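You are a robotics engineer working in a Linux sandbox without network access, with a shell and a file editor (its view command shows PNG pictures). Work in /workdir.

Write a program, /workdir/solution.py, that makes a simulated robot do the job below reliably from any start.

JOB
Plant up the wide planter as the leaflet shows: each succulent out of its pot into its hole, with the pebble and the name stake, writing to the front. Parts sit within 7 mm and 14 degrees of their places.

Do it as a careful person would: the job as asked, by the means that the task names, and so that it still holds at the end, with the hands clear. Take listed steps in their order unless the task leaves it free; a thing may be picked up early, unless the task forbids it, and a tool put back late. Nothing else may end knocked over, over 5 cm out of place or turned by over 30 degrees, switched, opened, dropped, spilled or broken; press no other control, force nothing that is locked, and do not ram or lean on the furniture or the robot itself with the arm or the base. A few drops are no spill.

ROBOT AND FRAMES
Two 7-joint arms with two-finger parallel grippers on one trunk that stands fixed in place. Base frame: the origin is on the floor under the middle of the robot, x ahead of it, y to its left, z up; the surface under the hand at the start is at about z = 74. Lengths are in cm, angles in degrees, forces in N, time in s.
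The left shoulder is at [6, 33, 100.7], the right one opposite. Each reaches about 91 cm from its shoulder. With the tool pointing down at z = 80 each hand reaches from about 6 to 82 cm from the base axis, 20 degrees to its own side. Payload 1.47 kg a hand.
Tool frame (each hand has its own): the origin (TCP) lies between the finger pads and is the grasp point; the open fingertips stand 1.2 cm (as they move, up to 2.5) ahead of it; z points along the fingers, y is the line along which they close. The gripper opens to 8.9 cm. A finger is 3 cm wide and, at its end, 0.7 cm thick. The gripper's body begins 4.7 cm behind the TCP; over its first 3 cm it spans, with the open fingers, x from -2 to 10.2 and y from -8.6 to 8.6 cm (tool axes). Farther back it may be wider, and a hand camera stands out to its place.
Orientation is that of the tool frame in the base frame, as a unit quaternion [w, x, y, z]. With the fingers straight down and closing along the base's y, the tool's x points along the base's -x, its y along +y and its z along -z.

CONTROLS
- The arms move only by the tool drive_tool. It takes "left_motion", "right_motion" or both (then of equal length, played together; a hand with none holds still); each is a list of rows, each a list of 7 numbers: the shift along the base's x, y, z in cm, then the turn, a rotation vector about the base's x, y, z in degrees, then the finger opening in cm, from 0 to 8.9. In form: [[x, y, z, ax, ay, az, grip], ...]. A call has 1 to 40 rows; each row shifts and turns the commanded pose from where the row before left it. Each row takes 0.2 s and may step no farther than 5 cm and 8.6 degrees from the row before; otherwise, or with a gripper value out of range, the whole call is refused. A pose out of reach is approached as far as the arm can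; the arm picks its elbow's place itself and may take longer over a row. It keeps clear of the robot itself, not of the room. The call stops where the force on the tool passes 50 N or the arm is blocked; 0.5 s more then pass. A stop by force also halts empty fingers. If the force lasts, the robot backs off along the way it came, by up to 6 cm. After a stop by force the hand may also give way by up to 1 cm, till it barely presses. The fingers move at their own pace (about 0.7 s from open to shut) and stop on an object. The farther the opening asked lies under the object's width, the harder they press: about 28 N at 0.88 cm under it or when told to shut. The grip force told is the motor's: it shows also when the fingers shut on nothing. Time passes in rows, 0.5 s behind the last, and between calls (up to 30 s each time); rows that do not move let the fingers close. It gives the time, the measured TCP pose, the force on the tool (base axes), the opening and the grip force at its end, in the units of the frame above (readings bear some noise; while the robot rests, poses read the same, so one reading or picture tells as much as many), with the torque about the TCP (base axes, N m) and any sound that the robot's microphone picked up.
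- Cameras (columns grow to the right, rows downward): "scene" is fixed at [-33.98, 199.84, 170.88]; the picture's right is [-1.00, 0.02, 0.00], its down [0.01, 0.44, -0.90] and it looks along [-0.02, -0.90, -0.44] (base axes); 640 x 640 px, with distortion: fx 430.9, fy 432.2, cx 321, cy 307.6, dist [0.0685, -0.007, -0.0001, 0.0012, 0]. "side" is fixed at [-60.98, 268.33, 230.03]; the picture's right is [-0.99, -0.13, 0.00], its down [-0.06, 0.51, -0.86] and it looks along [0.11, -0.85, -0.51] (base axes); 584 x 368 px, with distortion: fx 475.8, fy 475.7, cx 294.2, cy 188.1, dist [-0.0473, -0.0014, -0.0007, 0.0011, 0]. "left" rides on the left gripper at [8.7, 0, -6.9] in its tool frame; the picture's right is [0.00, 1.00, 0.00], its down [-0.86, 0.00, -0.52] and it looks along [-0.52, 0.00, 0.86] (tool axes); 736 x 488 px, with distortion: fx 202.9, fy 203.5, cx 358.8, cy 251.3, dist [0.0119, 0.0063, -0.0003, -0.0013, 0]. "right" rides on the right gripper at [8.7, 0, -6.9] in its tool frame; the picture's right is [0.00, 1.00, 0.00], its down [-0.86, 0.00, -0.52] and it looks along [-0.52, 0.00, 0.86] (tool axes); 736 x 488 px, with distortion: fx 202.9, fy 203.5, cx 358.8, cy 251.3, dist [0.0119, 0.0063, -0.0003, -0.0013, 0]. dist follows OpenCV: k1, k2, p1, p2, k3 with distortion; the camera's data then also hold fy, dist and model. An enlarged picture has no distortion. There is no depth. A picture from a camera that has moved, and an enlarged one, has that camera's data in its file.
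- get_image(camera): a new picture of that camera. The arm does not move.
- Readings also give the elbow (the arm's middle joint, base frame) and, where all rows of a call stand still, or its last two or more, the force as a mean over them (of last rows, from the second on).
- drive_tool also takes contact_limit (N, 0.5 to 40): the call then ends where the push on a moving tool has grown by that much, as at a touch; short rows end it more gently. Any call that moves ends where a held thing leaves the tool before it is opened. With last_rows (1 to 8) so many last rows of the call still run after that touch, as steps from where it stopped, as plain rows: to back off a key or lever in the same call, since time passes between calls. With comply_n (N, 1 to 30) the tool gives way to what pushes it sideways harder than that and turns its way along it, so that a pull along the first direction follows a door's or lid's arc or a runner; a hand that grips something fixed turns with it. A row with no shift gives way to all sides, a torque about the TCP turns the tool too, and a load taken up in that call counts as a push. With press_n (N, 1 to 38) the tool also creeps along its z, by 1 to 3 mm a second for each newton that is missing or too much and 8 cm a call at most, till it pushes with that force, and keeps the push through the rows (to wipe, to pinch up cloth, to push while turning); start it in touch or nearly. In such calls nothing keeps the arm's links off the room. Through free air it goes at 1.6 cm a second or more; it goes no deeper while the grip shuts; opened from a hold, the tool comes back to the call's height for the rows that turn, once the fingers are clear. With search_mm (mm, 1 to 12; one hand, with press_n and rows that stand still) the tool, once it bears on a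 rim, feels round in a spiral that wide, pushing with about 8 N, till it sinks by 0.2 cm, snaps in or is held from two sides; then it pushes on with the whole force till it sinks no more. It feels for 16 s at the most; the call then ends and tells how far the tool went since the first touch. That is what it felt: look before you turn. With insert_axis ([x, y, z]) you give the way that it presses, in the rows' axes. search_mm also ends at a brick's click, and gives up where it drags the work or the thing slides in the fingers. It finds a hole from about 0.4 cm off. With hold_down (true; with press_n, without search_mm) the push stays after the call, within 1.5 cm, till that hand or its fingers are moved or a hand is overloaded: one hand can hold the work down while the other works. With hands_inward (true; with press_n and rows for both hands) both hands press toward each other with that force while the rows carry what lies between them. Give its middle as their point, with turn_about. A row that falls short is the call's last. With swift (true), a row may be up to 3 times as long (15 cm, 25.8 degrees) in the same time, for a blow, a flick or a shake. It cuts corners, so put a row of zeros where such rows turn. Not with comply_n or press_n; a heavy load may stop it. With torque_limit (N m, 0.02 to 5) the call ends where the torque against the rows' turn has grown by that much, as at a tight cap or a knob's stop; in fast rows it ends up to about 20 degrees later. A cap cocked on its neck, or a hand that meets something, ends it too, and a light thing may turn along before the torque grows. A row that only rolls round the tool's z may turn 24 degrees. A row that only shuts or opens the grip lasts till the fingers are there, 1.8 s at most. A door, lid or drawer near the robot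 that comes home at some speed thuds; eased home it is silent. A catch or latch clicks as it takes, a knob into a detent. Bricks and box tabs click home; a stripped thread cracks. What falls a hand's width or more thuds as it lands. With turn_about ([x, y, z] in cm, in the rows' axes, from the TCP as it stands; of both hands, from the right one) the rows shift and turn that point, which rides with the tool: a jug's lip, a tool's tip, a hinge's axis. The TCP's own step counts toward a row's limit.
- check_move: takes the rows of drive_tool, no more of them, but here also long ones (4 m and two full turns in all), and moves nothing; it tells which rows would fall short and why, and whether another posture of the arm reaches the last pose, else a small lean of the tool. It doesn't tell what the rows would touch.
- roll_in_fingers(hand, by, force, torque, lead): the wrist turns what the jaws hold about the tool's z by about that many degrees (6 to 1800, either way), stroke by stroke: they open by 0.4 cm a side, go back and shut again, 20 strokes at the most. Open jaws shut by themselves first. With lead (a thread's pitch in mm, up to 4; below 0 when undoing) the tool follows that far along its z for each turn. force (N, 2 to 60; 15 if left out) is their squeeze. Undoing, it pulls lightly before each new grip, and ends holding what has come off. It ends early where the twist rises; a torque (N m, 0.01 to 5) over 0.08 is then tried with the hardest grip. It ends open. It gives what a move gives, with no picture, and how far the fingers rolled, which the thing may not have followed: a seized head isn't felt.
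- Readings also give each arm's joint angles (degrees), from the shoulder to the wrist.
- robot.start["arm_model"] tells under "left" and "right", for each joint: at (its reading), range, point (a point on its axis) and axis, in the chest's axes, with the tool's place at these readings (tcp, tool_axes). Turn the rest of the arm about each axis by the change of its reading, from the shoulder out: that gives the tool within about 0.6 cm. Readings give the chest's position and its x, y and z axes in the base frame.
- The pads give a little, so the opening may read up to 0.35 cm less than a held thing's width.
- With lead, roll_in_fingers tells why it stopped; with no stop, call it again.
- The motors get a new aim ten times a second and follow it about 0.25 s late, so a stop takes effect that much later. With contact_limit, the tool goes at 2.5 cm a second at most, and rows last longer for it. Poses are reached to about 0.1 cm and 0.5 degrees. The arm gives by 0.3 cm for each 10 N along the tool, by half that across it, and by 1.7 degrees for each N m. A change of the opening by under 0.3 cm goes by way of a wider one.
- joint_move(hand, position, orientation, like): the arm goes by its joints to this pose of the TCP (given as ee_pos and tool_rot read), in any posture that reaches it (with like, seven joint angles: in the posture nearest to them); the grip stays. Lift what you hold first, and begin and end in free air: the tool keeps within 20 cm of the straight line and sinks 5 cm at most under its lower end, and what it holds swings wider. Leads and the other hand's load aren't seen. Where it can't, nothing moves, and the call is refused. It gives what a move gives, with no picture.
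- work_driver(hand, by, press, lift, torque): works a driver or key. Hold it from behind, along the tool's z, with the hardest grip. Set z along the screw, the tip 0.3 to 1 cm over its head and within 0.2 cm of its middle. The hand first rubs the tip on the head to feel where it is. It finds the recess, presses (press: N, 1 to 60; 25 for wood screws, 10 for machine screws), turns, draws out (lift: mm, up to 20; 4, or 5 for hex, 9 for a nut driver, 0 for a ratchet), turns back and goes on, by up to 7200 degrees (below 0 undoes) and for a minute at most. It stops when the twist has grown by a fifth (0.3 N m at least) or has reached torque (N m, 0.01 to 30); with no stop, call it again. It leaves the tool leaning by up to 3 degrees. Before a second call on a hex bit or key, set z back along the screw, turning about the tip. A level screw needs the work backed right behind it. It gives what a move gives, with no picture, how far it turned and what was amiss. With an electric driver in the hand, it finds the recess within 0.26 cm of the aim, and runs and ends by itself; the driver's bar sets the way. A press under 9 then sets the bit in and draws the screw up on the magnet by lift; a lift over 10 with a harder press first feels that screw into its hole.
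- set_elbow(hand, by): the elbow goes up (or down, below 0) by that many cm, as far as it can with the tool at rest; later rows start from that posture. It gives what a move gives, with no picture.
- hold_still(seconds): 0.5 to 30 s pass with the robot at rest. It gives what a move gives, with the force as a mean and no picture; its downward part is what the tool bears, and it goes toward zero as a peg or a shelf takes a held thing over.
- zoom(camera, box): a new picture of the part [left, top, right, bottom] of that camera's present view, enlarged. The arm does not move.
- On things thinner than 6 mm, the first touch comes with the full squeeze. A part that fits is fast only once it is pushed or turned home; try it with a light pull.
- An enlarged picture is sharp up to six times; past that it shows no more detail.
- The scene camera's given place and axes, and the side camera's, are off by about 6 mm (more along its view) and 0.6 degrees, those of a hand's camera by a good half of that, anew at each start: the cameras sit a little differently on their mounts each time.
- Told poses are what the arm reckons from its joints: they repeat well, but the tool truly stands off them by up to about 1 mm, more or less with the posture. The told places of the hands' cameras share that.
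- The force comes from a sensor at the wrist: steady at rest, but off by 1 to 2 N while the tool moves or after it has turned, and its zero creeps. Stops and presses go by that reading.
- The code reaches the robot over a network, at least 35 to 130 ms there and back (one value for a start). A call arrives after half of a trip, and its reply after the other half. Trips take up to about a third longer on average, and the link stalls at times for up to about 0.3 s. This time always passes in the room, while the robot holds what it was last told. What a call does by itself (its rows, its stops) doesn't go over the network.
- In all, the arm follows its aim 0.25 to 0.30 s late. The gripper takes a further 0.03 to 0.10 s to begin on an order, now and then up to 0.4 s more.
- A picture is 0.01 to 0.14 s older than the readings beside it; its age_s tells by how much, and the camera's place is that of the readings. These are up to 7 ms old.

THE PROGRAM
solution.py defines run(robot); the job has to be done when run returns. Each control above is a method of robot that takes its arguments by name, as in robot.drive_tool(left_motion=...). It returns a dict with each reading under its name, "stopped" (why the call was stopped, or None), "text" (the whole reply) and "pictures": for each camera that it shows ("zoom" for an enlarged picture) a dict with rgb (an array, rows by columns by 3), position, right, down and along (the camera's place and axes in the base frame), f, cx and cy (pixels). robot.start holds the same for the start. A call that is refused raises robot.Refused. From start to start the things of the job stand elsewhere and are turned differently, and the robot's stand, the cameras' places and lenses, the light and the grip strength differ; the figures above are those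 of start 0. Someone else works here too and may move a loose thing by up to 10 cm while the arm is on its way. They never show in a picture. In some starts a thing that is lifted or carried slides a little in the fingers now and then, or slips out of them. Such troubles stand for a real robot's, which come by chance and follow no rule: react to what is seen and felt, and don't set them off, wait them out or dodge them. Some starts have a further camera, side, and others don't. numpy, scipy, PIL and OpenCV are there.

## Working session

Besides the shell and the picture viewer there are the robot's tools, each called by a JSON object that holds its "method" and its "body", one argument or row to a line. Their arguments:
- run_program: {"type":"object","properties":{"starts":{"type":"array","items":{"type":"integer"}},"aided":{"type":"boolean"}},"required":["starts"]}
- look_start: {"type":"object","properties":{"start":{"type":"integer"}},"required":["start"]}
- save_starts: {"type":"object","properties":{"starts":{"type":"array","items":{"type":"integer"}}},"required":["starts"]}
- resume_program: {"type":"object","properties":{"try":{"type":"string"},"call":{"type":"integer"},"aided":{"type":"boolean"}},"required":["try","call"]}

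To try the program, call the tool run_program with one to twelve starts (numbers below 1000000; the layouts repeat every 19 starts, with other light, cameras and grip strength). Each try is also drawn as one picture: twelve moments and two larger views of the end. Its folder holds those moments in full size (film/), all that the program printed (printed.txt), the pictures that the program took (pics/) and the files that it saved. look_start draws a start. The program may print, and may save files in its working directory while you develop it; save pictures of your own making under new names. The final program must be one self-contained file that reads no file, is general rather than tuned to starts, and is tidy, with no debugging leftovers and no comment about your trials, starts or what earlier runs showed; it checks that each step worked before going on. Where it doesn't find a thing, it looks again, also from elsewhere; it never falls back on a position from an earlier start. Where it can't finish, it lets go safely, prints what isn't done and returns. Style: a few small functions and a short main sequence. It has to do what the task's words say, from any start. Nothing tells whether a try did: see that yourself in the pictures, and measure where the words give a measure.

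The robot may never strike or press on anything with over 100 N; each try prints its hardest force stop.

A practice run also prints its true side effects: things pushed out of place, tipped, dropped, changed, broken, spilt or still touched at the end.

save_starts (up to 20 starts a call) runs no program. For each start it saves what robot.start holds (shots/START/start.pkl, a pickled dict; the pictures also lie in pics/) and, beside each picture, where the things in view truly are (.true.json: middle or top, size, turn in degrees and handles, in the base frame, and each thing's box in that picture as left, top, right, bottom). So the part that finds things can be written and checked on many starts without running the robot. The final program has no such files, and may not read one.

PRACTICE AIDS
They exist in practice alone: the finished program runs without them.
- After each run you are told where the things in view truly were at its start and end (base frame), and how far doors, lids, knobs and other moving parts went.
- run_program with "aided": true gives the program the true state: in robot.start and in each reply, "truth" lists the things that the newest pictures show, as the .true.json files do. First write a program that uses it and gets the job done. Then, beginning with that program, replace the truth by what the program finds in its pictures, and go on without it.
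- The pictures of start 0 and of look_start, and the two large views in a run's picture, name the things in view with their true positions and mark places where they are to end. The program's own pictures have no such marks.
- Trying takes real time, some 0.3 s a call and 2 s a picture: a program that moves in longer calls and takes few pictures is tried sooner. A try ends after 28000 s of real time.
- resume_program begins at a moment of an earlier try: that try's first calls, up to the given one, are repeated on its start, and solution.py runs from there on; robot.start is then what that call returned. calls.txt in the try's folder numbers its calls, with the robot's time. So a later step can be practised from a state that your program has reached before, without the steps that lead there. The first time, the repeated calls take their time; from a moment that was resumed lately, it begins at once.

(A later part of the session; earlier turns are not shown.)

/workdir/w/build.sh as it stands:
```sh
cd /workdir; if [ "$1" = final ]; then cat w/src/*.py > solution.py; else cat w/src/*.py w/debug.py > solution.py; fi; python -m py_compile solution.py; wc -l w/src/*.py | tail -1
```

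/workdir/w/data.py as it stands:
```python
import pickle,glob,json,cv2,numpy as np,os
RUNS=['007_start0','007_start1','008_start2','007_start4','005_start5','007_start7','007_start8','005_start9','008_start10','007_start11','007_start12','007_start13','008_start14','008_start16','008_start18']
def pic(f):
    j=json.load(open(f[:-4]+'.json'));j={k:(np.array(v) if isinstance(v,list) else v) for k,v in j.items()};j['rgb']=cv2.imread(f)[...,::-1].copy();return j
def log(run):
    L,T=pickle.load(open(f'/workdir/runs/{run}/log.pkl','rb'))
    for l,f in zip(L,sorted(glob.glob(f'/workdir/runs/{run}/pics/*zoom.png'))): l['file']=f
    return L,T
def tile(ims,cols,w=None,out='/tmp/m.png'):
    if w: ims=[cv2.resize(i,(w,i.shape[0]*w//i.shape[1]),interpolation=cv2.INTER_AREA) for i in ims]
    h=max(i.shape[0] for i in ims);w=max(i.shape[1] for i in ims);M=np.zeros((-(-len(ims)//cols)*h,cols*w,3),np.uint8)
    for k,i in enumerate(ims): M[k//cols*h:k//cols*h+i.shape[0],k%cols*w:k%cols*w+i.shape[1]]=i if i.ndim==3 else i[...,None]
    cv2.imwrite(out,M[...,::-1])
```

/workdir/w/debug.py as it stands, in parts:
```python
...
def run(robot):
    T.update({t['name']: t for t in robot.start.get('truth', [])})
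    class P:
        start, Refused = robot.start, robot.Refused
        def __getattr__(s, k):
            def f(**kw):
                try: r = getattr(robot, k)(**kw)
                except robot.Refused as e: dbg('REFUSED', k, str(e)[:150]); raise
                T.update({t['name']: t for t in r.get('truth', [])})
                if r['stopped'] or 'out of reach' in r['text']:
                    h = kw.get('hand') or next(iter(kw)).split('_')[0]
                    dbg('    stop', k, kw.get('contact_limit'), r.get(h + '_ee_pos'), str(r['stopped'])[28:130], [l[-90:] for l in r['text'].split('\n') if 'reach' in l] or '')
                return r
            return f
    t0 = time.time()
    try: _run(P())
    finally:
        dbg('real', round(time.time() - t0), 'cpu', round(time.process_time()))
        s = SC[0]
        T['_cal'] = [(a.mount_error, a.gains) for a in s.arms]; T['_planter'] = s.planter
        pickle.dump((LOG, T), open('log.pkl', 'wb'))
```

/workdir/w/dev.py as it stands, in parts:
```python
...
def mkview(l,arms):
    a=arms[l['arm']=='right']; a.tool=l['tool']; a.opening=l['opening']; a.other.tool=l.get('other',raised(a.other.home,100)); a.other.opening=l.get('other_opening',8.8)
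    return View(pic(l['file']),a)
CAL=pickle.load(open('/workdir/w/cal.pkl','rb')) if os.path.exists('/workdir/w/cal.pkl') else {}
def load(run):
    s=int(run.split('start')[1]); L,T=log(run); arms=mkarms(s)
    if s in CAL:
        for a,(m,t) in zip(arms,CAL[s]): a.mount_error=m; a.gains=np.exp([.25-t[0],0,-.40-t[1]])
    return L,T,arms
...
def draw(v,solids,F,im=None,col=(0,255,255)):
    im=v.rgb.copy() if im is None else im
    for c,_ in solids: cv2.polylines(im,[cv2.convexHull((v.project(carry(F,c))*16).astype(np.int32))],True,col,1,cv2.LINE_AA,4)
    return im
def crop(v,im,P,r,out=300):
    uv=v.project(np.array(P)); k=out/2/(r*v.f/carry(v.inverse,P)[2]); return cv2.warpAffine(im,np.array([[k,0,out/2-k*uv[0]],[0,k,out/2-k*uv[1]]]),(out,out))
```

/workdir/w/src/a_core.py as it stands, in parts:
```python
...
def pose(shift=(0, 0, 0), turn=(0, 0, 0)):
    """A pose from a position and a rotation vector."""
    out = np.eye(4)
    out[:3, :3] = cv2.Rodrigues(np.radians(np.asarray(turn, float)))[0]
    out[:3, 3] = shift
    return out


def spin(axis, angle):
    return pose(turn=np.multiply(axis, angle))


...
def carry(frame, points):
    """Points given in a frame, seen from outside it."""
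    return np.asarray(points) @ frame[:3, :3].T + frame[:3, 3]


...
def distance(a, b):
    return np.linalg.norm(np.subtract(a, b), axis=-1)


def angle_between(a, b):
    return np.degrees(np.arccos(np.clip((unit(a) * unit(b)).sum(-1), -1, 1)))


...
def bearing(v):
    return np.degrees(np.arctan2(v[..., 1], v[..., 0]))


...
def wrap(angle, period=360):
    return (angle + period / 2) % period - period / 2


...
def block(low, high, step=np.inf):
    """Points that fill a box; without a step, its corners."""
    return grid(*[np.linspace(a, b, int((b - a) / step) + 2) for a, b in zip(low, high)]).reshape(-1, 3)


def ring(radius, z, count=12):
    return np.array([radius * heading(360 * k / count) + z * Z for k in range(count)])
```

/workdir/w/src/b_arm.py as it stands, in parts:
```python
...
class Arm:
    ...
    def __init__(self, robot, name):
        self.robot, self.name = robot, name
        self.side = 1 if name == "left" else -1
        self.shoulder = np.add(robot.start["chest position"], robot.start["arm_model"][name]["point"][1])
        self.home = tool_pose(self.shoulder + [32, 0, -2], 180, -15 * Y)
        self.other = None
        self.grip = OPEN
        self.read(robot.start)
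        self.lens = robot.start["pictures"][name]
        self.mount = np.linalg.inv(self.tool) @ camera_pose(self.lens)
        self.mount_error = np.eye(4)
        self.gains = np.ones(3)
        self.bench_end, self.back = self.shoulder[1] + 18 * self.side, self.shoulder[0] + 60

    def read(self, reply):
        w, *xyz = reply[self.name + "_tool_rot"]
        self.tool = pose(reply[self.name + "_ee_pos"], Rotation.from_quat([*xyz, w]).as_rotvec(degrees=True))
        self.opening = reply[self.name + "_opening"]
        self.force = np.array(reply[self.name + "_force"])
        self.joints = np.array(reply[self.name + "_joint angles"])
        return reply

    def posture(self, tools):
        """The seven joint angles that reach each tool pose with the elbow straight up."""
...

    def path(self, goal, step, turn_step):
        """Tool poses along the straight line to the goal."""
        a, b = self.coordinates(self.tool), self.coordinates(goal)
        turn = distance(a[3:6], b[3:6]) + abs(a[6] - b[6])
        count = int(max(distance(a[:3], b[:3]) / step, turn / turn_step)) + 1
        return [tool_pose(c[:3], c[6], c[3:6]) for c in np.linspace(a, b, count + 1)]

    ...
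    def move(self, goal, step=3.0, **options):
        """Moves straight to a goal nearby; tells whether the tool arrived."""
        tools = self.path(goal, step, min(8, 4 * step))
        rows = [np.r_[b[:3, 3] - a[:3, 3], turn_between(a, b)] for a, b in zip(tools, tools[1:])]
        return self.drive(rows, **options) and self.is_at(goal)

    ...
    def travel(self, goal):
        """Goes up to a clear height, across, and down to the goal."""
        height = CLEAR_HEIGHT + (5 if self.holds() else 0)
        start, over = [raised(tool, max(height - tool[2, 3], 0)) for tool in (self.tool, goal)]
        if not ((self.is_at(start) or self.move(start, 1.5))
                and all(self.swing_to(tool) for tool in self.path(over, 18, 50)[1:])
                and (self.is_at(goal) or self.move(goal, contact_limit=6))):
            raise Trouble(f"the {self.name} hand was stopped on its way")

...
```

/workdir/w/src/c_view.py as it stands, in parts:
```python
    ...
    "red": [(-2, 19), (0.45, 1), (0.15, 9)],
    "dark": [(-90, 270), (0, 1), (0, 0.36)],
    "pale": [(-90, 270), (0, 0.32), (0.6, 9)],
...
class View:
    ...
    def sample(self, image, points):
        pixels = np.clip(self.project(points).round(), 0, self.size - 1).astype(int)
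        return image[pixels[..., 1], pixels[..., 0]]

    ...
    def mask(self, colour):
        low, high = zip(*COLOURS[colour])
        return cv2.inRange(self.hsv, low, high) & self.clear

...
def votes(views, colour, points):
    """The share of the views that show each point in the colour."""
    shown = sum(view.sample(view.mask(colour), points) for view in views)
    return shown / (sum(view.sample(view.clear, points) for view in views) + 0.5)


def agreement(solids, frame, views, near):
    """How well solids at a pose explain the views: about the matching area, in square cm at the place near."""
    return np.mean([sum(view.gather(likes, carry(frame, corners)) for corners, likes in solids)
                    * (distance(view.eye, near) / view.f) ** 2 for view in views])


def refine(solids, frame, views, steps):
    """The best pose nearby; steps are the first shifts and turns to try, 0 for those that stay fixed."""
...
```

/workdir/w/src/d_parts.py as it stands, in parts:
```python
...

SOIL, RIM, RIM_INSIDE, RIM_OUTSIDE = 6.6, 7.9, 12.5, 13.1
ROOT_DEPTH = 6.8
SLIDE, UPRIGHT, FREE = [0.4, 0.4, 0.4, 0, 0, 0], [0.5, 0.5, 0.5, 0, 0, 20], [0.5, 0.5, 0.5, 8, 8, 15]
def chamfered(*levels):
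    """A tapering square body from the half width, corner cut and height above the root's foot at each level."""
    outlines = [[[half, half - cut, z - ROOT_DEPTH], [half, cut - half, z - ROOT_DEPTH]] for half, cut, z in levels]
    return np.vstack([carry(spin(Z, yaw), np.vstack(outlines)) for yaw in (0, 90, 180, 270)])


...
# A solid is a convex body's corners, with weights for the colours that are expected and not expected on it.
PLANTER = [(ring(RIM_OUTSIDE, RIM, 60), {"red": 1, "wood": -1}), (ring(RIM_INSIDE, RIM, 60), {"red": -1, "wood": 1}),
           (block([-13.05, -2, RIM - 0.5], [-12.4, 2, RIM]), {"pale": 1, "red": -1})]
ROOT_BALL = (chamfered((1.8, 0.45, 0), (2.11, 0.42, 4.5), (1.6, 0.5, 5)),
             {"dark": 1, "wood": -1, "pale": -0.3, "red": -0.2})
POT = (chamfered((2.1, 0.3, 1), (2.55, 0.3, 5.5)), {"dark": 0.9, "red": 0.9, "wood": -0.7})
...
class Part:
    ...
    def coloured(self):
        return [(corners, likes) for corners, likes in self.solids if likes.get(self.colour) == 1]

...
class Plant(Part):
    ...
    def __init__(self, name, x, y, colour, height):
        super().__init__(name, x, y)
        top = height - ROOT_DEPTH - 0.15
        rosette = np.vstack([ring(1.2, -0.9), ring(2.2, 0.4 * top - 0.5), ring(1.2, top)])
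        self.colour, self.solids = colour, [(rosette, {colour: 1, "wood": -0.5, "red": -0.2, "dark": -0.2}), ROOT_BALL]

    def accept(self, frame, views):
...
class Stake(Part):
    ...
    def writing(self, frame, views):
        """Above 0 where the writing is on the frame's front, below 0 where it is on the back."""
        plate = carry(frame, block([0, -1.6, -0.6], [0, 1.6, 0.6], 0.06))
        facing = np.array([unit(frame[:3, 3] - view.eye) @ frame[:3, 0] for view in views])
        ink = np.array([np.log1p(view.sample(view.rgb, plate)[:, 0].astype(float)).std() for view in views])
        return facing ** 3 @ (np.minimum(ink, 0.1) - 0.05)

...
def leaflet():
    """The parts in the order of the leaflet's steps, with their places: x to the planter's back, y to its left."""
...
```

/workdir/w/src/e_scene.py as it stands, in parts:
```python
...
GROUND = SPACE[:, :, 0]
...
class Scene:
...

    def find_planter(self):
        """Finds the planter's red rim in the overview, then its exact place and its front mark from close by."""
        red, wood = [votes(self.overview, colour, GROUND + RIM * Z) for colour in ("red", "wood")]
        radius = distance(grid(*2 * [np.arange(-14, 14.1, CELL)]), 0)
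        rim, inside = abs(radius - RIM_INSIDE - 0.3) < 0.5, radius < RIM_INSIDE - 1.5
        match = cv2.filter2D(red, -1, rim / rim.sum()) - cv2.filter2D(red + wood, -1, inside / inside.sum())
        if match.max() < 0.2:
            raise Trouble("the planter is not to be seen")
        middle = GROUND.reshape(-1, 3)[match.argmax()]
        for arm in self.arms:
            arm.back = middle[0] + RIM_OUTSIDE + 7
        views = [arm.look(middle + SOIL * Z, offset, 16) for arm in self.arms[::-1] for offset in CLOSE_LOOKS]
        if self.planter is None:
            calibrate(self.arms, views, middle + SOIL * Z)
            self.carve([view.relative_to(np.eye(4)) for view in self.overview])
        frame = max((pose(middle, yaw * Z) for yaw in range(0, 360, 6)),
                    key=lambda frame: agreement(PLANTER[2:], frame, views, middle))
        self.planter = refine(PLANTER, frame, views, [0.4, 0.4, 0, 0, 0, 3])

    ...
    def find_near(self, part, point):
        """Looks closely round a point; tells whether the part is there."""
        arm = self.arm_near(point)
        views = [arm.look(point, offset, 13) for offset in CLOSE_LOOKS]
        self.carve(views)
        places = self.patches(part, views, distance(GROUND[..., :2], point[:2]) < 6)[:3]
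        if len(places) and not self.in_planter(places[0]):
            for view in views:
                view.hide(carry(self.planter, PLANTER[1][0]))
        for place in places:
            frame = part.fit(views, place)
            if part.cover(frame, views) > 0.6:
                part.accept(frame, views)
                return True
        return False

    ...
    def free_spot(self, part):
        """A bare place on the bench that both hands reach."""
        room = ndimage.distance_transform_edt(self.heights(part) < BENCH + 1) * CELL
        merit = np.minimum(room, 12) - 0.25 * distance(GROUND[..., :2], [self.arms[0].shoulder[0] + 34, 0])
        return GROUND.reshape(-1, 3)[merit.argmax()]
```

```bash
cd /workdir/w && cat > t.py <<'E'
from dev import *
lk={"red":-1,"pale":-1}
D=[]
for run in RUNS[::2]+['010_start0']:
    L,T,arms=load(run); c=np.array([*T['wide planter']['centre'][:2],74])
    vs=[mkview(l,arms) for l in L if l['tag'] in('cal','end')]; D.append((run,c,vs))
    R=np.arange(11.8,13.6,.02); E=[[],[],[]]
    for v in vs:
        for d in ring(1,0,72):
            if d[0]<-.95: continue
            out=(v.eye-c)@d
            for k,(z,ok) in enumerate([(SOIL,out<5),(RIM,out>16),(RIM,out<5)]):
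                P=c+R[:,None]*d+z*Z
                if ok and v.sample(v.clear,P).all():
                    m=np.flatnonzero(v.sample(v.mask('red'),P))
                    if len(m): E[k].append(R[m[0 if k<2 else -1]])
    print(run,[np.percentile(e,[25,50,75]) for e in E])
for run,c,vs in D:
    M=[(ring(12.55,RIM,60),lk),(ring(12.5,SOIL,60),lk),(PLANTER[2][0],{'pale':.3,'red':-.3})]
    F=refine(M,pose(c+[.4,-.3,0],3*Z),vs,[.4,.4,0,0,0,3]); print(run,F[:3,3]-c,bearing(F[:3,0]).round(2),end=' ')
    print(np.array([distance(refine(M[:2],F,[v],[.4,.4,0,0,0,0])[:3,3],c) for v in vs]))
E
python t.py
```

```text
007_start0 [array([12.6 , 12.68, 12.72]), array([12.65, 12.76, 12.84]), array([13.18, 13.24, 13.32])]
008_start2 [array([12.52, 12.6 , 12.66]), array([12.7 , 12.72, 12.73]), array([13.09, 13.16, 13.22])]
005_start5 [array([12.64, 12.7 , 12.76]), array([12.66, 12.72, 12.84]), array([13.2 , 13.26, 13.34])]
007_start8 [array([12.62, 12.68, 12.74]), array([12.74, 12.82, 12.85]), array([13.18, 13.24, 13.31])]
008_start10 [array([12.54, 12.58, 12.64]), array([12.62, 12.66, 12.68]), array([13.06, 13.12, 13.22])]
007_start12 [array([12.5 , 12.58, 12.76]), array([12.76, 12.8 , 12.84]), array([13.06, 13.16, 13.28])]
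008_start14 [array([12.6 , 12.66, 12.72]), array([12.64, 12.68, 12.8 ]), array([13.14, 13.2 , 13.3 ])]
008_start18 [array([12.6 , 12.66, 12.72]), array([12.66, 12.68, 12.75]), array([13.14, 13.23, 13.34])]
010_start0 [array([12.6 , 12.68, 12.76]), array([12.68, 12.74, 12.84]), array([13.12, 13.24, 13.32])]
007_start0 [ 0.05 -0.05  0.  ] -0.35 [0.28 0.24 0.07 0.22 0.23 0.23 0.15 0.06 0.39 0.18]
008_start2 [-0.01 -0.01  0.  ] 0.15 [0.17 0.27 0.2  0.3  0.02 0.28 0.19 0.23 0.4  0.23]
005_start5 [ 0.07 -0.05  0.  ] 0.03 [0.23 0.23 0.09 0.34 0.29 0.14 0.23 0.2  0.3  0.2 ]
007_start8 [-0.06  0.03  0.  ] 0.38 [0.28 0.21 0.26 0.26 0.29 0.24 0.17 0.14 0.2  0.27]
008_start10 [-0.03  0.    0.  ] -0.06 [0.26 0.23 0.28 0.11 0.18 0.29 0.3  0.08 0.2  0.3 ]
007_start12 [-0.2  -0.08  0.  ] -0.05 [0.09 0.33 0.34 0.33 0.03 0.28 0.26 0.43 0.32 0.27]
008_start14 [-0.08  0.05  0.  ] 0.16 [0.25 0.21 0.21 0.25 0.2  0.34 0.28 0.08 0.15 0.33]
008_start18 [ 0.02 -0.13  0.  ] -0.07 [0.21 0.26 0.18 0.29 0.23 0.16 0.32 0.28 0.45 0.11]
010_start0 [ 0.17 -0.07  0.  ] -0.22 [0.17 0.53 0.41 0.32 0.6  0.42 0.47 0.41 0.25 0.2 ]
```

```bash
cd /workdir/w && python - <<'E'
s=open('src/d_parts.py').read()
s=s.replace('6.6, 7.9, 12.5, 13.1','6.6, 7.9, 12.7, 13.1')
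a=s.index('PLANTER = '); b=s.index('ROOT_BALL =')
s=s[:a]+'''MOUTH = [(ring(RIM_INSIDE, z, 60), {"red": -1, "pale": -1}) for z in (RIM, SOIL)]
FRONT_MARK = (block([-RIM_OUTSIDE, -2, RIM - 0.5], [-RIM_INSIDE, 2, RIM]), {"pale": 0.3, "red": -0.3})
'''+s[b:]
s=s.replace("(np.minimum(ink, 0.1) - 0.05)","(np.minimum(ink, 0.2) - 0.1)")
open('src/d_parts.py','w').write(s)
s=open('src/e_scene.py').read()
s=s.replace('PLANTER[2:]','[FRONT_MARK]').replace('refine(PLANTER,','refine(MOUTH + [FRONT_MARK],').replace('PLANTER[2][0]','FRONT_MARK[0]').replace('PLANTER[1][0]','ring(RIM_INSIDE, RIM, 60)')
open('src/e_scene.py','w').write(s)
E
cat > t.py <<'E'
from dev import *
for run in RUNS[::2]+['010_start0']:
    L,T,arms=load(run); c=np.array([*T['wide planter']['centre'][:2],74])
    vs=[mkview(l,arms) for l in L if l['tag'] in('cal','end')]
    F=refine(MOUTH+[FRONT_MARK],pose(c+[.4,-.3,0],3*Z),vs,[.4,.4,0,0,0,3]); print(run,F[:3,3]-c,bearing(F[:3,0]).round(2),end=' ')
    print(np.array([distance(refine(MOUTH,F,[v],[.4,.4,0,0,0,0])[:3,3],c) for v in vs]))
E
python t.py; sh build.sh
```

```text
007_start0 [ 0.06 -0.03  0.  ] -0.11 [0.46 0.46 0.34 0.1  0.08 0.23 0.24 0.08 0.16 0.06]
008_start2 [-0.01  0.01  0.  ] 0.35 [0.37 0.45 0.35 1.01 0.05 0.49 0.42 0.43 0.77 0.08]
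005_start5 [ 0.07 -0.03  0.  ] -0.08 [0.41 0.4  0.16 0.66 0.08 0.2  0.34 0.21 0.06 0.07]
007_start8 [-0.01  0.07  0.  ] 0.47 [0.31 0.22 0.14 0.22 0.11 0.35 0.37 0.27 0.11 0.1 ]
008_start10 [0.05 0.04 0.  ] 0.02 [ 0.48  0.49  0.68 34.89  0.16  0.54  0.54  0.42  1.05  0.2 ]
007_start12 [-0.17 -0.08  0.  ] 0.07 [0.1  0.47 0.28 0.23 0.17 0.41 0.37 0.29 0.36 0.21]
008_start14 [-0.    0.07  0.  ] 0.26 [0.34 0.32 0.11 0.2  0.09 0.52 0.43 0.17 0.2  0.2 ]
008_start18 [ 0.05 -0.11  0.  ] 0.14 [0.4  0.39 0.32 0.54 0.13 0.28 0.5  0.39 0.92 0.06]
010_start0 [ 0.17 -0.04  0.  ] 0.0 [0.32 0.57 0.24 0.12 0.3  0.55 0.51 0.18 0.04 0.06]
  882 total
```

{"method": "run_program", "body": {
  "starts": [0],
  "aided": true
}}

```text
start 0: the program crashed; ended at 2762 s after 2009 calls; force stops 0; side effects: bowl ghost is still touched; picture: runs/011_start0/film.png
truly, at the start (base frame, cm): white ghost plant middle [64.2, 24.8, 79.4], turned -89.0 degrees; coppertone sedum middle [45.3, 19.5, 78.2], turned -105.0 degrees; purple aeonium middle [45.6, 11.9, 78.2], turned -94.0 degrees; dwarf aloe middle [72.9, 19.7, 78.6], turned 90.0 degrees; pink echeveria middle [43.6, -40.2, 76.4], turned -83.0 degrees; blue chalk senecio middle [63.9, -38.6, 79.7], turned -90.0 degrees; golden sedum middle [60.5, -46.1, 79.1], turned 161.0 degrees; name stake middle [55.2, -44.5, 79.7], turned -90.0 degrees; river pebble middle [55.0, -38.0, 76.0], turned -90.0 degrees; golden sedum nursery pot middle [55.0, -29.5, 77.8], turned -90.0 degrees; blue chalk senecio nursery pot middle [64.0, -38.5, 77.8], turned -90.0 degrees; three-pot board middle [59.5, -36.5, 75.7], turned -90.0 degrees; pink echeveria nursery pot middle [64.0, -29.5, 77.8], turned -90.0 degrees; dwarf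 aloe nursery pot middle [55.4, 15.5, 77.8], turned -89.0 degrees; wide planter middle [59.5, -6.5, 77.9], turned -90.0 degrees; purple aeonium nursery pot middle [55.3, 24.5, 77.8], turned -89.0 degrees
truly, at the end (base frame, cm): white ghost plant middle [37.5, -22.7, 92.4], turned -132.0 degrees; coppertone sedum middle [45.3, 19.5, 78.2], turned -105.0 degrees; purple aeonium middle [37.4, 4.5, 78.2], turned 81.0 degrees; dwarf aloe middle [72.9, 19.7, 78.6], turned 90.0 degrees; pink echeveria middle [43.6, -40.2, 76.4], turned -83.0 degrees; blue chalk senecio middle [34.1, -9.9, 78.5], turned 167.0 degrees; golden sedum middle [60.5, -46.1, 79.1], turned 161.0 degrees; name stake middle [55.2, -44.5, 79.7], turned -90.0 degrees; river pebble middle [55.0, -38.0, 76.0], turned -90.0 degrees; golden sedum nursery pot middle [55.0, -29.5, 77.8], turned -90.0 degrees; three-pot board middle [59.5, -36.5, 75.7], turned -90.0 degrees; pink echeveria nursery pot middle [64.0, -29.5, 77.8], turned -90.0 degrees; wide planter middle [59.5, -6.5, 77.9], turned -90.0 degrees; blue chalk senecio nursery pot middle [64.1, -38.5, 77.8], turned -90.0 degrees
purple aeonium: it does not go in
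purple aeonium: the fingers shut on nothing
purple aeonium: it does not go in
purple aeonium: it does not go in
purple aeonium: it does not go in
purple aeonium: it does not go in
purple aeonium: it does not go in
purple aeonium: it does not go in
blue chalk senecio: it does not go in
blue chalk senecio: it does not go in
blue chalk senecio: the right hand was stopped on its way
blue chalk senecio: it does not go in
blue chalk senecio: the right hand was stopped on its way
blue chalk senecio: it does not go in
blue chalk senecio: it does not go in
blue chalk senecio: it does not go in
white ghost plant: the left hand was stopped on its way
Traceback (most recent call last):
  File "solution.py", line 862, in install
    if bring(scene, part, arm):
       ~~~~~^^^^^^^^^^^^^^^^^^
  File "solution.py", line 898, in g
    try: r = f(*a, **k)
             ~^^^^^^^^^
  File "solution.py", line 826, in bring
    grasp = inspect(scene, part, arm, grasp)
  File "solution.py", line 898, in g
    try: r = f(*a, **k)
             ~^^^^^^^^^
  File "solution.py", line 792, in inspect
    arm.travel(tools[cost.argmin()])
    ~~~~~~~~~~^^^^^^^^^^^^^^^^^^^^^^
  File "solution.py", line 233, in travel
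    raise Trouble(f"the {self.name} hand was stopped on its way")
<run_path>.Trouble: the left hand was stopped on its way

During handling of the above exception, another exception occurred:

Traceback (most recent call last):
  File "solution.py", line 939, in run
    try: _run(P())
         ~~~~^^^^^
  File "solution.py", line 878, in run
    install(scene, part)
    ~~~~~~~^^^^^^^^^^^^^
  File "solution.py", line 868, in install
    free_hands(scene, part)
    ~~~~~~~~~~^^^^^^^^^^^^^
  File "solution.py", line 847, in free_hands
    arm.travel(raised(spot, 10))
    ~~~~~~~~~~^^^^^^^^^^^^^^^^^^
  File "solution.py", line 233, in travel
    raise Trouble(f"the {self.name} hand was stopped on its way")
<run_path>.Trouble: the left hand was stopped on its way
```

```bash
cd /workdir/runs/011_start0; ls; head -42 dbg.txt | cut -c1-200; tail -12 dbg.txt | cut -c1-200
```

```text
calls.txt
dbg.txt
film
film.png
log.pkl
pics
printed.txt
solution.py
6 survey ends [np.float64(57.0), np.float64(-70.5)] [array([1.02, 1.  , 0.97]), array([0.96, 1.  , 1.01])]
14 planter [59.39 -6.49] 169.38 [59.5, -6.5, 77.9]
18   cover 0.91 find_near [45.4 11.8 81.1] err [-0.14 -0.07  0.22] tilt 1/0 yaw -0
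18 purple aeonium near [45. 12. 81.] True [45.4 11.8 81.1] err [-0.14 -0.07  0.22] tilt 1/0 yaw -0 1.8
18   grasp right [ 45.4  11.8  81.9   0.4  -1.2   0.  325.6] [0.01]
19   cover 0.68 pick_up [45.4 11.8 81.1] err [-0.14 -0.07  0.22] tilt 1/0 yaw -0
19   gripped 5.17
20 REFUSED joint_move it found no way there; nothing moved
22   cover 0.67 inspect [38.7  4.7 85.1] err [-0.37 -0.05  0.53] tilt 5/1 yaw 4
22   slid [ 0.31 -0.18 -0.31] [ 2.  5. -5.] 5.17
22   goal [ 53.3  -1.5  83.5  -2.7  -4.5   0.  135. ] [0.03]
22     stop drive_tool 4 [53.32, -1.45, 88.64] ): the force on the tool changed by as much as was asked; the commanded pose now lies on the row's lin 
22     stop drive_tool 3 [53.36, -1.48, 88.6] ): the force on the tool changed by as much as was asked; the commanded pose now lies on the row's lin 
22     stop drive_tool 3 [53.48, -1.49, 88.49] ): the force on the tool changed by as much as was asked; the commanded pose now lies on the row's lin 
22     stop drive_tool 3 [53.19, -1.51, 88.4] ): the force on the tool changed by as much as was asked; the commanded pose now lies on the row's lin 
22     stop drive_tool 3 [53.51, -1.46, 88.38] ): the force on the tool changed by as much as was asked; the commanded pose now lies on the row's lin 
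22     stop drive_tool 3 [53.11, -1.45, 88.37] ): the force on the tool changed by as much as was asked; the commanded pose now lies on the row's lin 
22   insert False [-0.31  0.02  5.39] [ 0.4 -0.4 -0.7]
23 REFUSED joint_move it found no way there; nothing moved
25   cover 0.73 inspect [38.8  4.5 85. ] err [-0.01  0.28  0.31] tilt 5/5 yaw 2
25   slid [-0.41  0.15  0.14] [ 3. -1.  3.] 5.17
25   goal [ 53.7  -1.7  83.6  -4.9  -2.8   0.  138.1] [0.07]
25     stop drive_tool 3 [53.66, -1.63, 88.39] ): the force on the tool changed by as much as was asked; the commanded pose now lies on the row's lin 
25     stop drive_tool 3 [53.87, -1.54, 88.36] ): the force on the tool changed by as much as was asked; the commanded pose now lies on the row's lin 
25     stop drive_tool 3 [53.51, -1.66, 88.38] ): the force on the tool changed by as much as was asked; the commanded pose now lies on the row's lin 
25     stop drive_tool 3 [54.02, -1.67, 88.38] ): the force on the tool changed by as much as was asked; the commanded pose now lies on the row's lin 
25     stop drive_tool 3 [53.42, -1.71, 88.38] ): the force on the tool changed by as much as was asked; the commanded pose now lies on the row's lin 
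25   insert False [-0.28  0.01  5.25] [ 0.1 -0.5 -0.5]
28   cover 0.71 inspect [38.7  4.5 85. ] err [-0.09  0.26  0.41] tilt 5/5 yaw 3
28   slid [-0.16  0.04 -0.04] [ 0. -1. -0.] 5.17
28   goal [ 53.8  -1.7  83.6  -4.9  -2.2   0.  137.7] [0.06]
28     stop drive_tool 3 [53.91, -1.78, 88.44] ): the force on the tool changed by as much as was asked; the commanded pose now lies on the row's lin 
28     stop drive_tool 3 [54.02, -1.72, 88.4] ): the force on the tool changed by as much as was asked; the commanded pose now lies on the row's lin 
28     stop drive_tool 3 [53.74, -1.77, 88.42] ): the force on the tool changed by as much as was asked; the commanded pose now lies on the row's lin 
28     stop drive_tool 3 [54.08, -1.76, 88.42] ): the force on the tool changed by as much as was asked; the commanded pose now lies on the row's lin 
28     stop drive_tool 3 [53.68, -1.73, 88.4] ): the force on the tool changed by as much as was asked; the commanded pose now lies on the row's lin 
28   insert False [-0.33 -0.02  5.31] [ 0.1 -0.1 -0.6]
28 !! bring it does not go in
28     stop drive_tool 3 [38.93, 4.54, 81.93] d): the force on the tool changed by as much as was asked; the commanded pose now lies on the row's li 
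32   cover 0.88 find_near [38.7  4.8 81. ] err [0.16 0.13 0.15] tilt 1/0 yaw 0
32 purple aeonium near [45.41 11.81 81.07] True [38.7  4.8 81. ] err [0.16 0.13 0.15] tilt 1/0 yaw 0 1.8
32   grasp left [ 38.7   4.8  81.8  -0.8  -0.2   0.  225.3] [0.01]
223     stop drive_tool 3 [34.51, -10.06, 81.96] d): the force on the tool changed by as much as was asked; the commanded pose now lies on the row's li 
227   cover 0.90 find_near [64.3 24.6 82.2] err [ 0.31 -0.18  0.23] tilt 5/0 yaw -3
227 white ghost plant near [64.5 25.  82. ] True [64.3 24.5 82.2] err [ 0.11 -0.26  0.18] tilt 0/0 yaw -1 1.05
227   grasp left [64.3 24.5 83.5  0.   0.  -0.  90.4] [0.]
228   cover 0.77 pick_up [64.3 24.5 82.2] err [ 0.11 -0.26  0.18] tilt 0/0 yaw -1
228   gripped 4.45
228 REFUSED joint_move it found no way there; nothing moved
228 !! inspect the left hand was stopped on its way
228 !! bring the left hand was stopped on its way
228 REFUSED joint_move it found no way there; nothing moved
228     stop drive_tool 6 [37.36, -22.83, 96.46] : the force on the tool changed by as much as was asked (hand on the other arm); the commanded pose no 
228 real 4002 cpu 105
```

```bash
cd /workdir/runs/011_start0; sed -n '1,12p;88,130p' calls.txt | cut -c1-170; python - <<'E'
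import re,collections,os,glob
t0=0;D=collections.defaultdict(list)
for l in open('calls.txt'):
    m=re.search(r'(drive_tool|joint_move|zoom)',l); t=re.findall(r'([\d.]+) s',l)
    if m and t: t=float(t[-1]); D[m[1]].append(t-t0); t0=t
print({k:(len(v),round(sum(v))) for k,v in D.items()})
f=sorted(glob.glob('pics/*zoom.png'),key=os.path.getmtime); print([(os.path.basename(a)[:4],round(os.path.getmtime(a)-os.path.getmtime(f[0]))) for a in f[:32]])
E
```

```text
1 3.5 s joint_move
2 7.2 s joint_move
3 8.2 s joint_move
4 8.2 s zoom
5 9.7 s joint_move
6 11.2 s joint_move
7 11.2 s zoom
8 12.3 s joint_move
9 13.4 s joint_move
10 13.4 s zoom
11 15.4 s joint_move
12 16.9 s joint_move
88 121.7 s drive_tool
89 123.1 s joint_move
90 124.6 s joint_move
91 126.2 s joint_move
92 127.6 s joint_move
93 129.1 s joint_move
94 131.7 s drive_tool
95 133.9 s drive_tool
96 135.1 s drive_tool
97 135.9 s drive_tool
98 136.7 s drive_tool
99 137.9 s drive_tool
100 138.6 s drive_tool
101 139.5 s drive_tool
102 140.8 s drive_tool
103 141.8 s drive_tool
104 142.7 s drive_tool
105 143.7 s drive_tool
106 144.4 s drive_tool
107 145.3 s drive_tool
108 146.3 s drive_tool
109 147.1 s drive_tool
110 148.9 s drive_tool
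111 150.7 s joint_move
112 156.5 s drive_tool
113 157.7 s joint_move
114 158.9 s joint_move
115 158.9 s zoom
116 160.3 s joint_move
117 161.7 s joint_move
118 163.5 s drive_tool
119 165.6 s joint_move
120 165.6 s zoom
121 165.7 s zoom
122 167.6 s joint_move
123 169.0 s joint_move
124 170.3 s joint_move
125 171.8 s joint_move
126 174.4 s drive_tool
127 175.6 s joint_move
128 178.2 s drive_tool
129 180.1 s drive_tool
130 181.2 s drive_tool
{'joint_move': (856, 1247), 'zoom': (228, 9), 'drive_tool': (914, 1506)}
[('1147', 0), ('272_', 0), ('687_', 0), ('1140', 0), ('1987', 0), ('989_', 0), ('1753', 0), ('1796', 0), ('1045', 0), ('1623', 0), ('1044', 0), ('999_', 0), ('1314', 0), ('1754', 0), ('599_', 0), ('314_', 0), ('710_', 0), ('838_', 0), ('1424', 0), ('1263', 0), ('1006', 0), ('148_', 0), ('1432', 0), ('1650', 0), ('1291', 0), ('101_', 0), ('033_', 0), ('1958', 0), ('070_', 0), ('147_', 0), ('008_', 0), ('044_', 0)]
```

```bash
cd /workdir/w && sed -i "s|sorted(glob.glob(f'/workdir/runs/{run}/pics/\*zoom.png'))|sorted(glob.glob(f'/workdir/runs/{run}/pics/*zoom.png'),key=lambda f:int(os.path.basename(f).split('_')[0]))|" data.py && python - <<'E'
s=open('dev.py').read()
s=s.replace("    if s in CAL:","    if '_cal' in T:\n        for a,(m,g) in zip(arms,T['_cal']): a.mount_error=m; a.gains=g\n    elif s in CAL:")
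s+='''def classes(v,colour):
    im=np.full(v.rgb.shape,128,np.uint8)*v.clear[...,None]
    for k,c in (('wood',(200,170,90)),('red',(200,0,0)),('dark',(40,40,140)),('pale',(255,255,255)),(colour,(0,200,0))): im[v.mask(k)>0]=c
    return im
def gam(v): return (255*(v.rgb/255)**.7).astype(np.uint8)
PARTS={p.name:p for p in leaflet()}
'''
open('dev.py','w').write(s)
E
cat > t.py <<'E'
from dev import *
L,T,arms=load('011_start0'); ims=[]
I=[i for i,l in enumerate(L) if l['tag']=='inspect' and 'F' in l]
for i in I[::3]:
    l=L[i]; p=PARTS[l['part']]; vs=[mkview(k,arms) for k in L[i-2:i+1]]; t=l['T'][p.name]; F=l['F']
    print(i,p.name[:6],carry(F,[0,0,t['size'][2]/2-p.foot])-t['centre'],'tilt %.0f/%d yaw %.0f'%(angle_between(F[:3,2],Z),t['tilt'],wrap(bearing(F[:3,0])-t['yaw'],90)))
    if i in (I[0],I[9],I[24]): ims+=[crop(v,draw(v,p.solids,F,im(v)),carry(F,-3*Z),6) for im in (gam,lambda v:classes(v,p.colour)) for v in vs]
tile(ims,6)
E
python t.py
```

```text
21 purple [-0.27 -0.05  0.53] tilt 5/1 yaw 4
40 purple [0.2  0.15 0.17] tilt 3/3 yaw 1
54 purple [0.12 0.39 0.45] tilt 2/3 yaw -2
68 purple [-0.22 -0.16  0.3 ] tilt 1/1 yaw 0
82 purple [0.07 0.17 0.47] tilt 3/1 yaw -3
96 purple [ 0.17 -0.01  0.34] tilt 0/1 yaw -2
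110 purple [-0.2  -0.09  0.41] tilt 2/4 yaw 3
124 blue c [-0.07  0.08  0.16] tilt 2/1 yaw 0
148 blue c [-0.06  0.14  0.32] tilt 2/2 yaw 1
168 blue c [-0.03  0.13  0.41] tilt 1/0 yaw -1
188 blue c [0.09 0.27 0.3 ] tilt 2/2 yaw 2
202 blue c [0.02 0.26 0.45] tilt 2/3 yaw -0
216 blue c [ 0.05 -0.09  0.44] tilt 3/3 yaw 6
```

View /tmp/m.png

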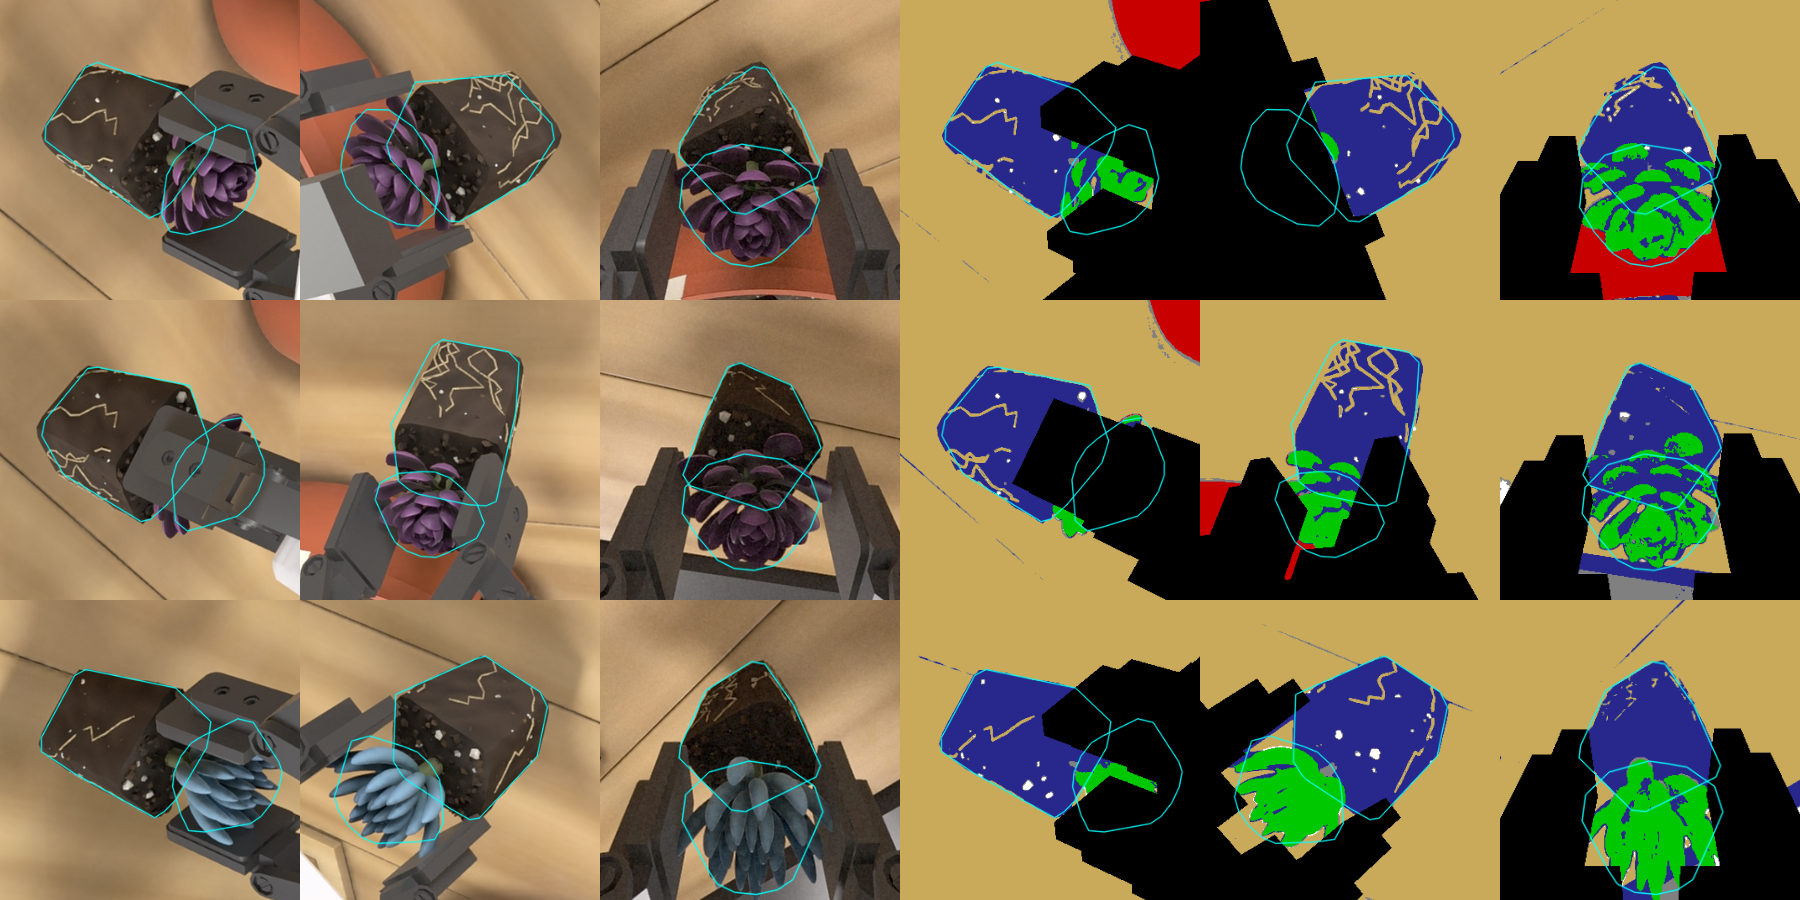

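```bash
cd /workdir/w && cat > ed.py <<'E'
def sub(f,*pairs):
    p='/workdir/w/'+f; s=open(p).read()
    for a,b in zip(pairs[::2],pairs[1::2]):
        assert a in s,(f,a); s=s.replace(a,b)
    open(p,'w').write(s)
def cut(f,a,b,new):
    p='/workdir/w/'+f; s=open(p).read(); i=s.index(a); j=s.index(b,i) if b else len(s); open(p,'w').write(s[:i]+new+s[j:])
E
python - <<'E'
from ed import *
sub('src/c_view.py','"dark": [(-90, 270), (0, 1), (0, 0.36)]','"dark": [(0, 50), (0, 1), (0, 0.38)]')
sub('src/d_parts.py','''ROOT_BALL = (chamfered((1.8, 0.45, 0), (2.11, 0.42, 4.5), (1.6, 0.5, 5)),
             {"dark": 1, "wood": -1, "pale": -0.3, "red": -0.2})''','''ROOT_BALL = chamfered((1.6, 0.4, 0), (1.82, 0.45, 0.3), (2.11, 0.42, 4.5), (1.6, 0.5, 5))''',
'''        self.colour, self.solids = colour, [(rosette, {colour: 1, "wood": -0.5, "red": -0.2, "dark": -0.2}), ROOT_BALL]
''','''        self.colour = colour
        self.solids = [(rosette, {colour: 0.5, "wood": -0.3, "red": -0.15, "dark": -0.15}),
                       (ROOT_BALL, {colour: -0.2, "wood": -1, "red": -0.2, "dark": 1, "pale": -0.3})]
''','likes.get(self.colour) == 1','likes[self.colour] > 0')
sub('src/e_scene.py','''        frame = max((pose(middle, yaw * Z) for yaw in range(0, 360, 6)),
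                    key=lambda frame: agreement([FRONT_MARK], frame, views, middle))
''','''        centred = refine(MOUTH, pose(middle), views, [0.4, 0.4, 0, 0, 0, 0])
        rim = carry(centred, ring((RIM_INSIDE + RIM_OUTSIDE) / 2, RIM - 0.1, 360))
        mark = ndimage.uniform_filter1d(votes(views, "pale", rim) - votes(views, "red", rim), 17, mode="wrap")
        frame = centred @ spin(Z, 180 + mark.argmax())
''','''        return GROUND.reshape(-1, 3)[merit.argmax()]''','''        return GROUND.reshape(-1, 3)[(merit - np.maximum(abs(GROUND[..., 1]) - 8, 0)).argmax()]''')
sub('src/b_arm.py','self.shoulder + [32, 0, -2], 180, -15 * Y','self.shoulder + [24, 7 * self.side, 5], 180',
'''    def path(self, goal, step, turn_step):''','''    def path(self, goal, step, lean_step, yaw_step):''',
'''        turn = distance(a[3:6], b[3:6]) + abs(a[6] - b[6])
        count = int(max(distance(a[:3], b[:3]) / step, turn / turn_step)) + 1
''','''        turn = distance(a[3:6], b[3:6]) / lean_step + abs(a[6] - b[6]) / yaw_step
        count = int(max(distance(a[:3], b[:3]) / step, turn)) + 1
''','self.path(goal, step, min(8, 4 * step))','self.path(goal, step, 8, 8)','self.path(over, 18, 50)','self.path(over, 21, 50, 240)')
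sub('debug.py','''                try: r = getattr(robot, k)(**kw)
''','''                if time.time() - t0 > LIMIT[0] or NT[0] > LIMIT[1]: raise SystemError('abort')
                t1 = time.time()
                try: r = getattr(robot, k)(**kw)
''','''                T.update({t['name']: t for t in r.get('truth', [])})
''','''                T.update({t['name']: t for t in r.get('truth', [])})
                TM.setdefault(k + ('c' if 'contact_limit' in kw else ''), []).append((time.time() - t1, r.get('time', ST[0]) - ST[0])); ST[0] = r.get('time', ST[0])
''',"SC = []","SC, TM, ST, NT, LIMIT = [], {}, [0], [0], [1700, 3]\n_wrap(None, 'free_hands', lambda *a: NT.__setitem__(0, NT[0] + 1))",
"round(time.process_time()))","round(time.process_time()), {k: (len(v), np.sum(v, 0).round()) for k, v in TM.items()})",
"str(r['stopped'])[28:130]","str(r['stopped'])[28:130].replace('the force on the tool changed by as much as was asked', 'touch').split('; the comm')[0]")
E
cat > t.py <<'E'
from dev import *
L,T,arms=load('011_start0'); ims=[]
I=[i for i,l in enumerate(L) if l['tag']=='inspect' and 'F' in l]
for i in I[::3]:
    l=L[i]; p=PARTS[l['part']]; vs=[mkview(k,arms) for k in L[i-2:i+1]]; t=l['T'][p.name]; F=refine(p.solids,l['F']@pose([.4,-.3,.3],[5,-8,6]),vs,FREE)
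    print(i,p.name[:6],carry(F,[0,0,t['size'][2]/2-p.foot])-t['centre'],'tilt %.0f/%d yaw %.0f'%(angle_between(F[:3,2],Z),t['tilt'],wrap(bearing(F[:3,0])-t['yaw'],90)))
vs=[mkview(l,arms) for l in L if l['tag']=='find_planter']
c=refine(MOUTH,pose([60,-7,74]),vs,[.4,.4,0,0,0,0]); rim=carry(c,ring(12.9,RIM-.1,360)); m=ndimage.uniform_filter1d(votes(vs,'pale',rim)-votes(vs,'red',rim),17,mode='wrap'); print(c[:3,3],m.argmax(),m[::20])
print(arms[0].posture(arms[0].home))
H=[l['H'] for l in L if 'H' in l][0].astype(float)
tile([pic(l['file'])['rgb'] for l in L[:8]]+[cv2.applyColorMap(((H[::-1,::-1]-74)*18).astype(np.uint8).repeat(2,0).repeat(2,1),cv2.COLORMAP_JET)[...,::-1]],3,640)
E
python t.py
```

```text
21 purple [-0.2  -0.04  0.27] tilt 3/1 yaw 5
40 purple [ 0.28  0.15 -0.08] tilt 4/3 yaw 7
54 purple [0.13 0.26 0.24] tilt 5/3 yaw 2
68 purple [-0.21 -0.17  0.08] tilt 1/1 yaw -1
82 purple [0.14 0.09 0.2 ] tilt 1/1 yaw -4
96 purple [ 0.21 -0.05  0.13] tilt 2/1 yaw -3
110 purple [-0.22 -0.09  0.13] tilt 2/4 yaw 3
124 blue c [-0.02  0.03 -0.06] tilt 1/1 yaw 0
148 blue c [-0.04  0.13  0.12] tilt 2/2 yaw 1
168 blue c [-0.05  0.08  0.12] tilt 2/0 yaw -1
188 blue c [0.14 0.13 0.11] tilt 3/2 yaw 5
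202 blue c [0.05 0.17 0.14] tilt 4/3 yaw -0
216 blue c [ 0.06 -0.11  0.17] tilt 4/3 yaw 6
[59.38 -6.5  74.  ] 180 [-0.92 -0.93 -0.94 -0.94 -0.94 -0.93 -0.94 -0.94 -0.87  0.93 -0.78 -0.92 -0.93 -0.93 -0.92 -0.91 -0.93 -0.9 ]
[[-16.26 -45.64  -0.   139.45  -0.    86.18 -16.26]]
```

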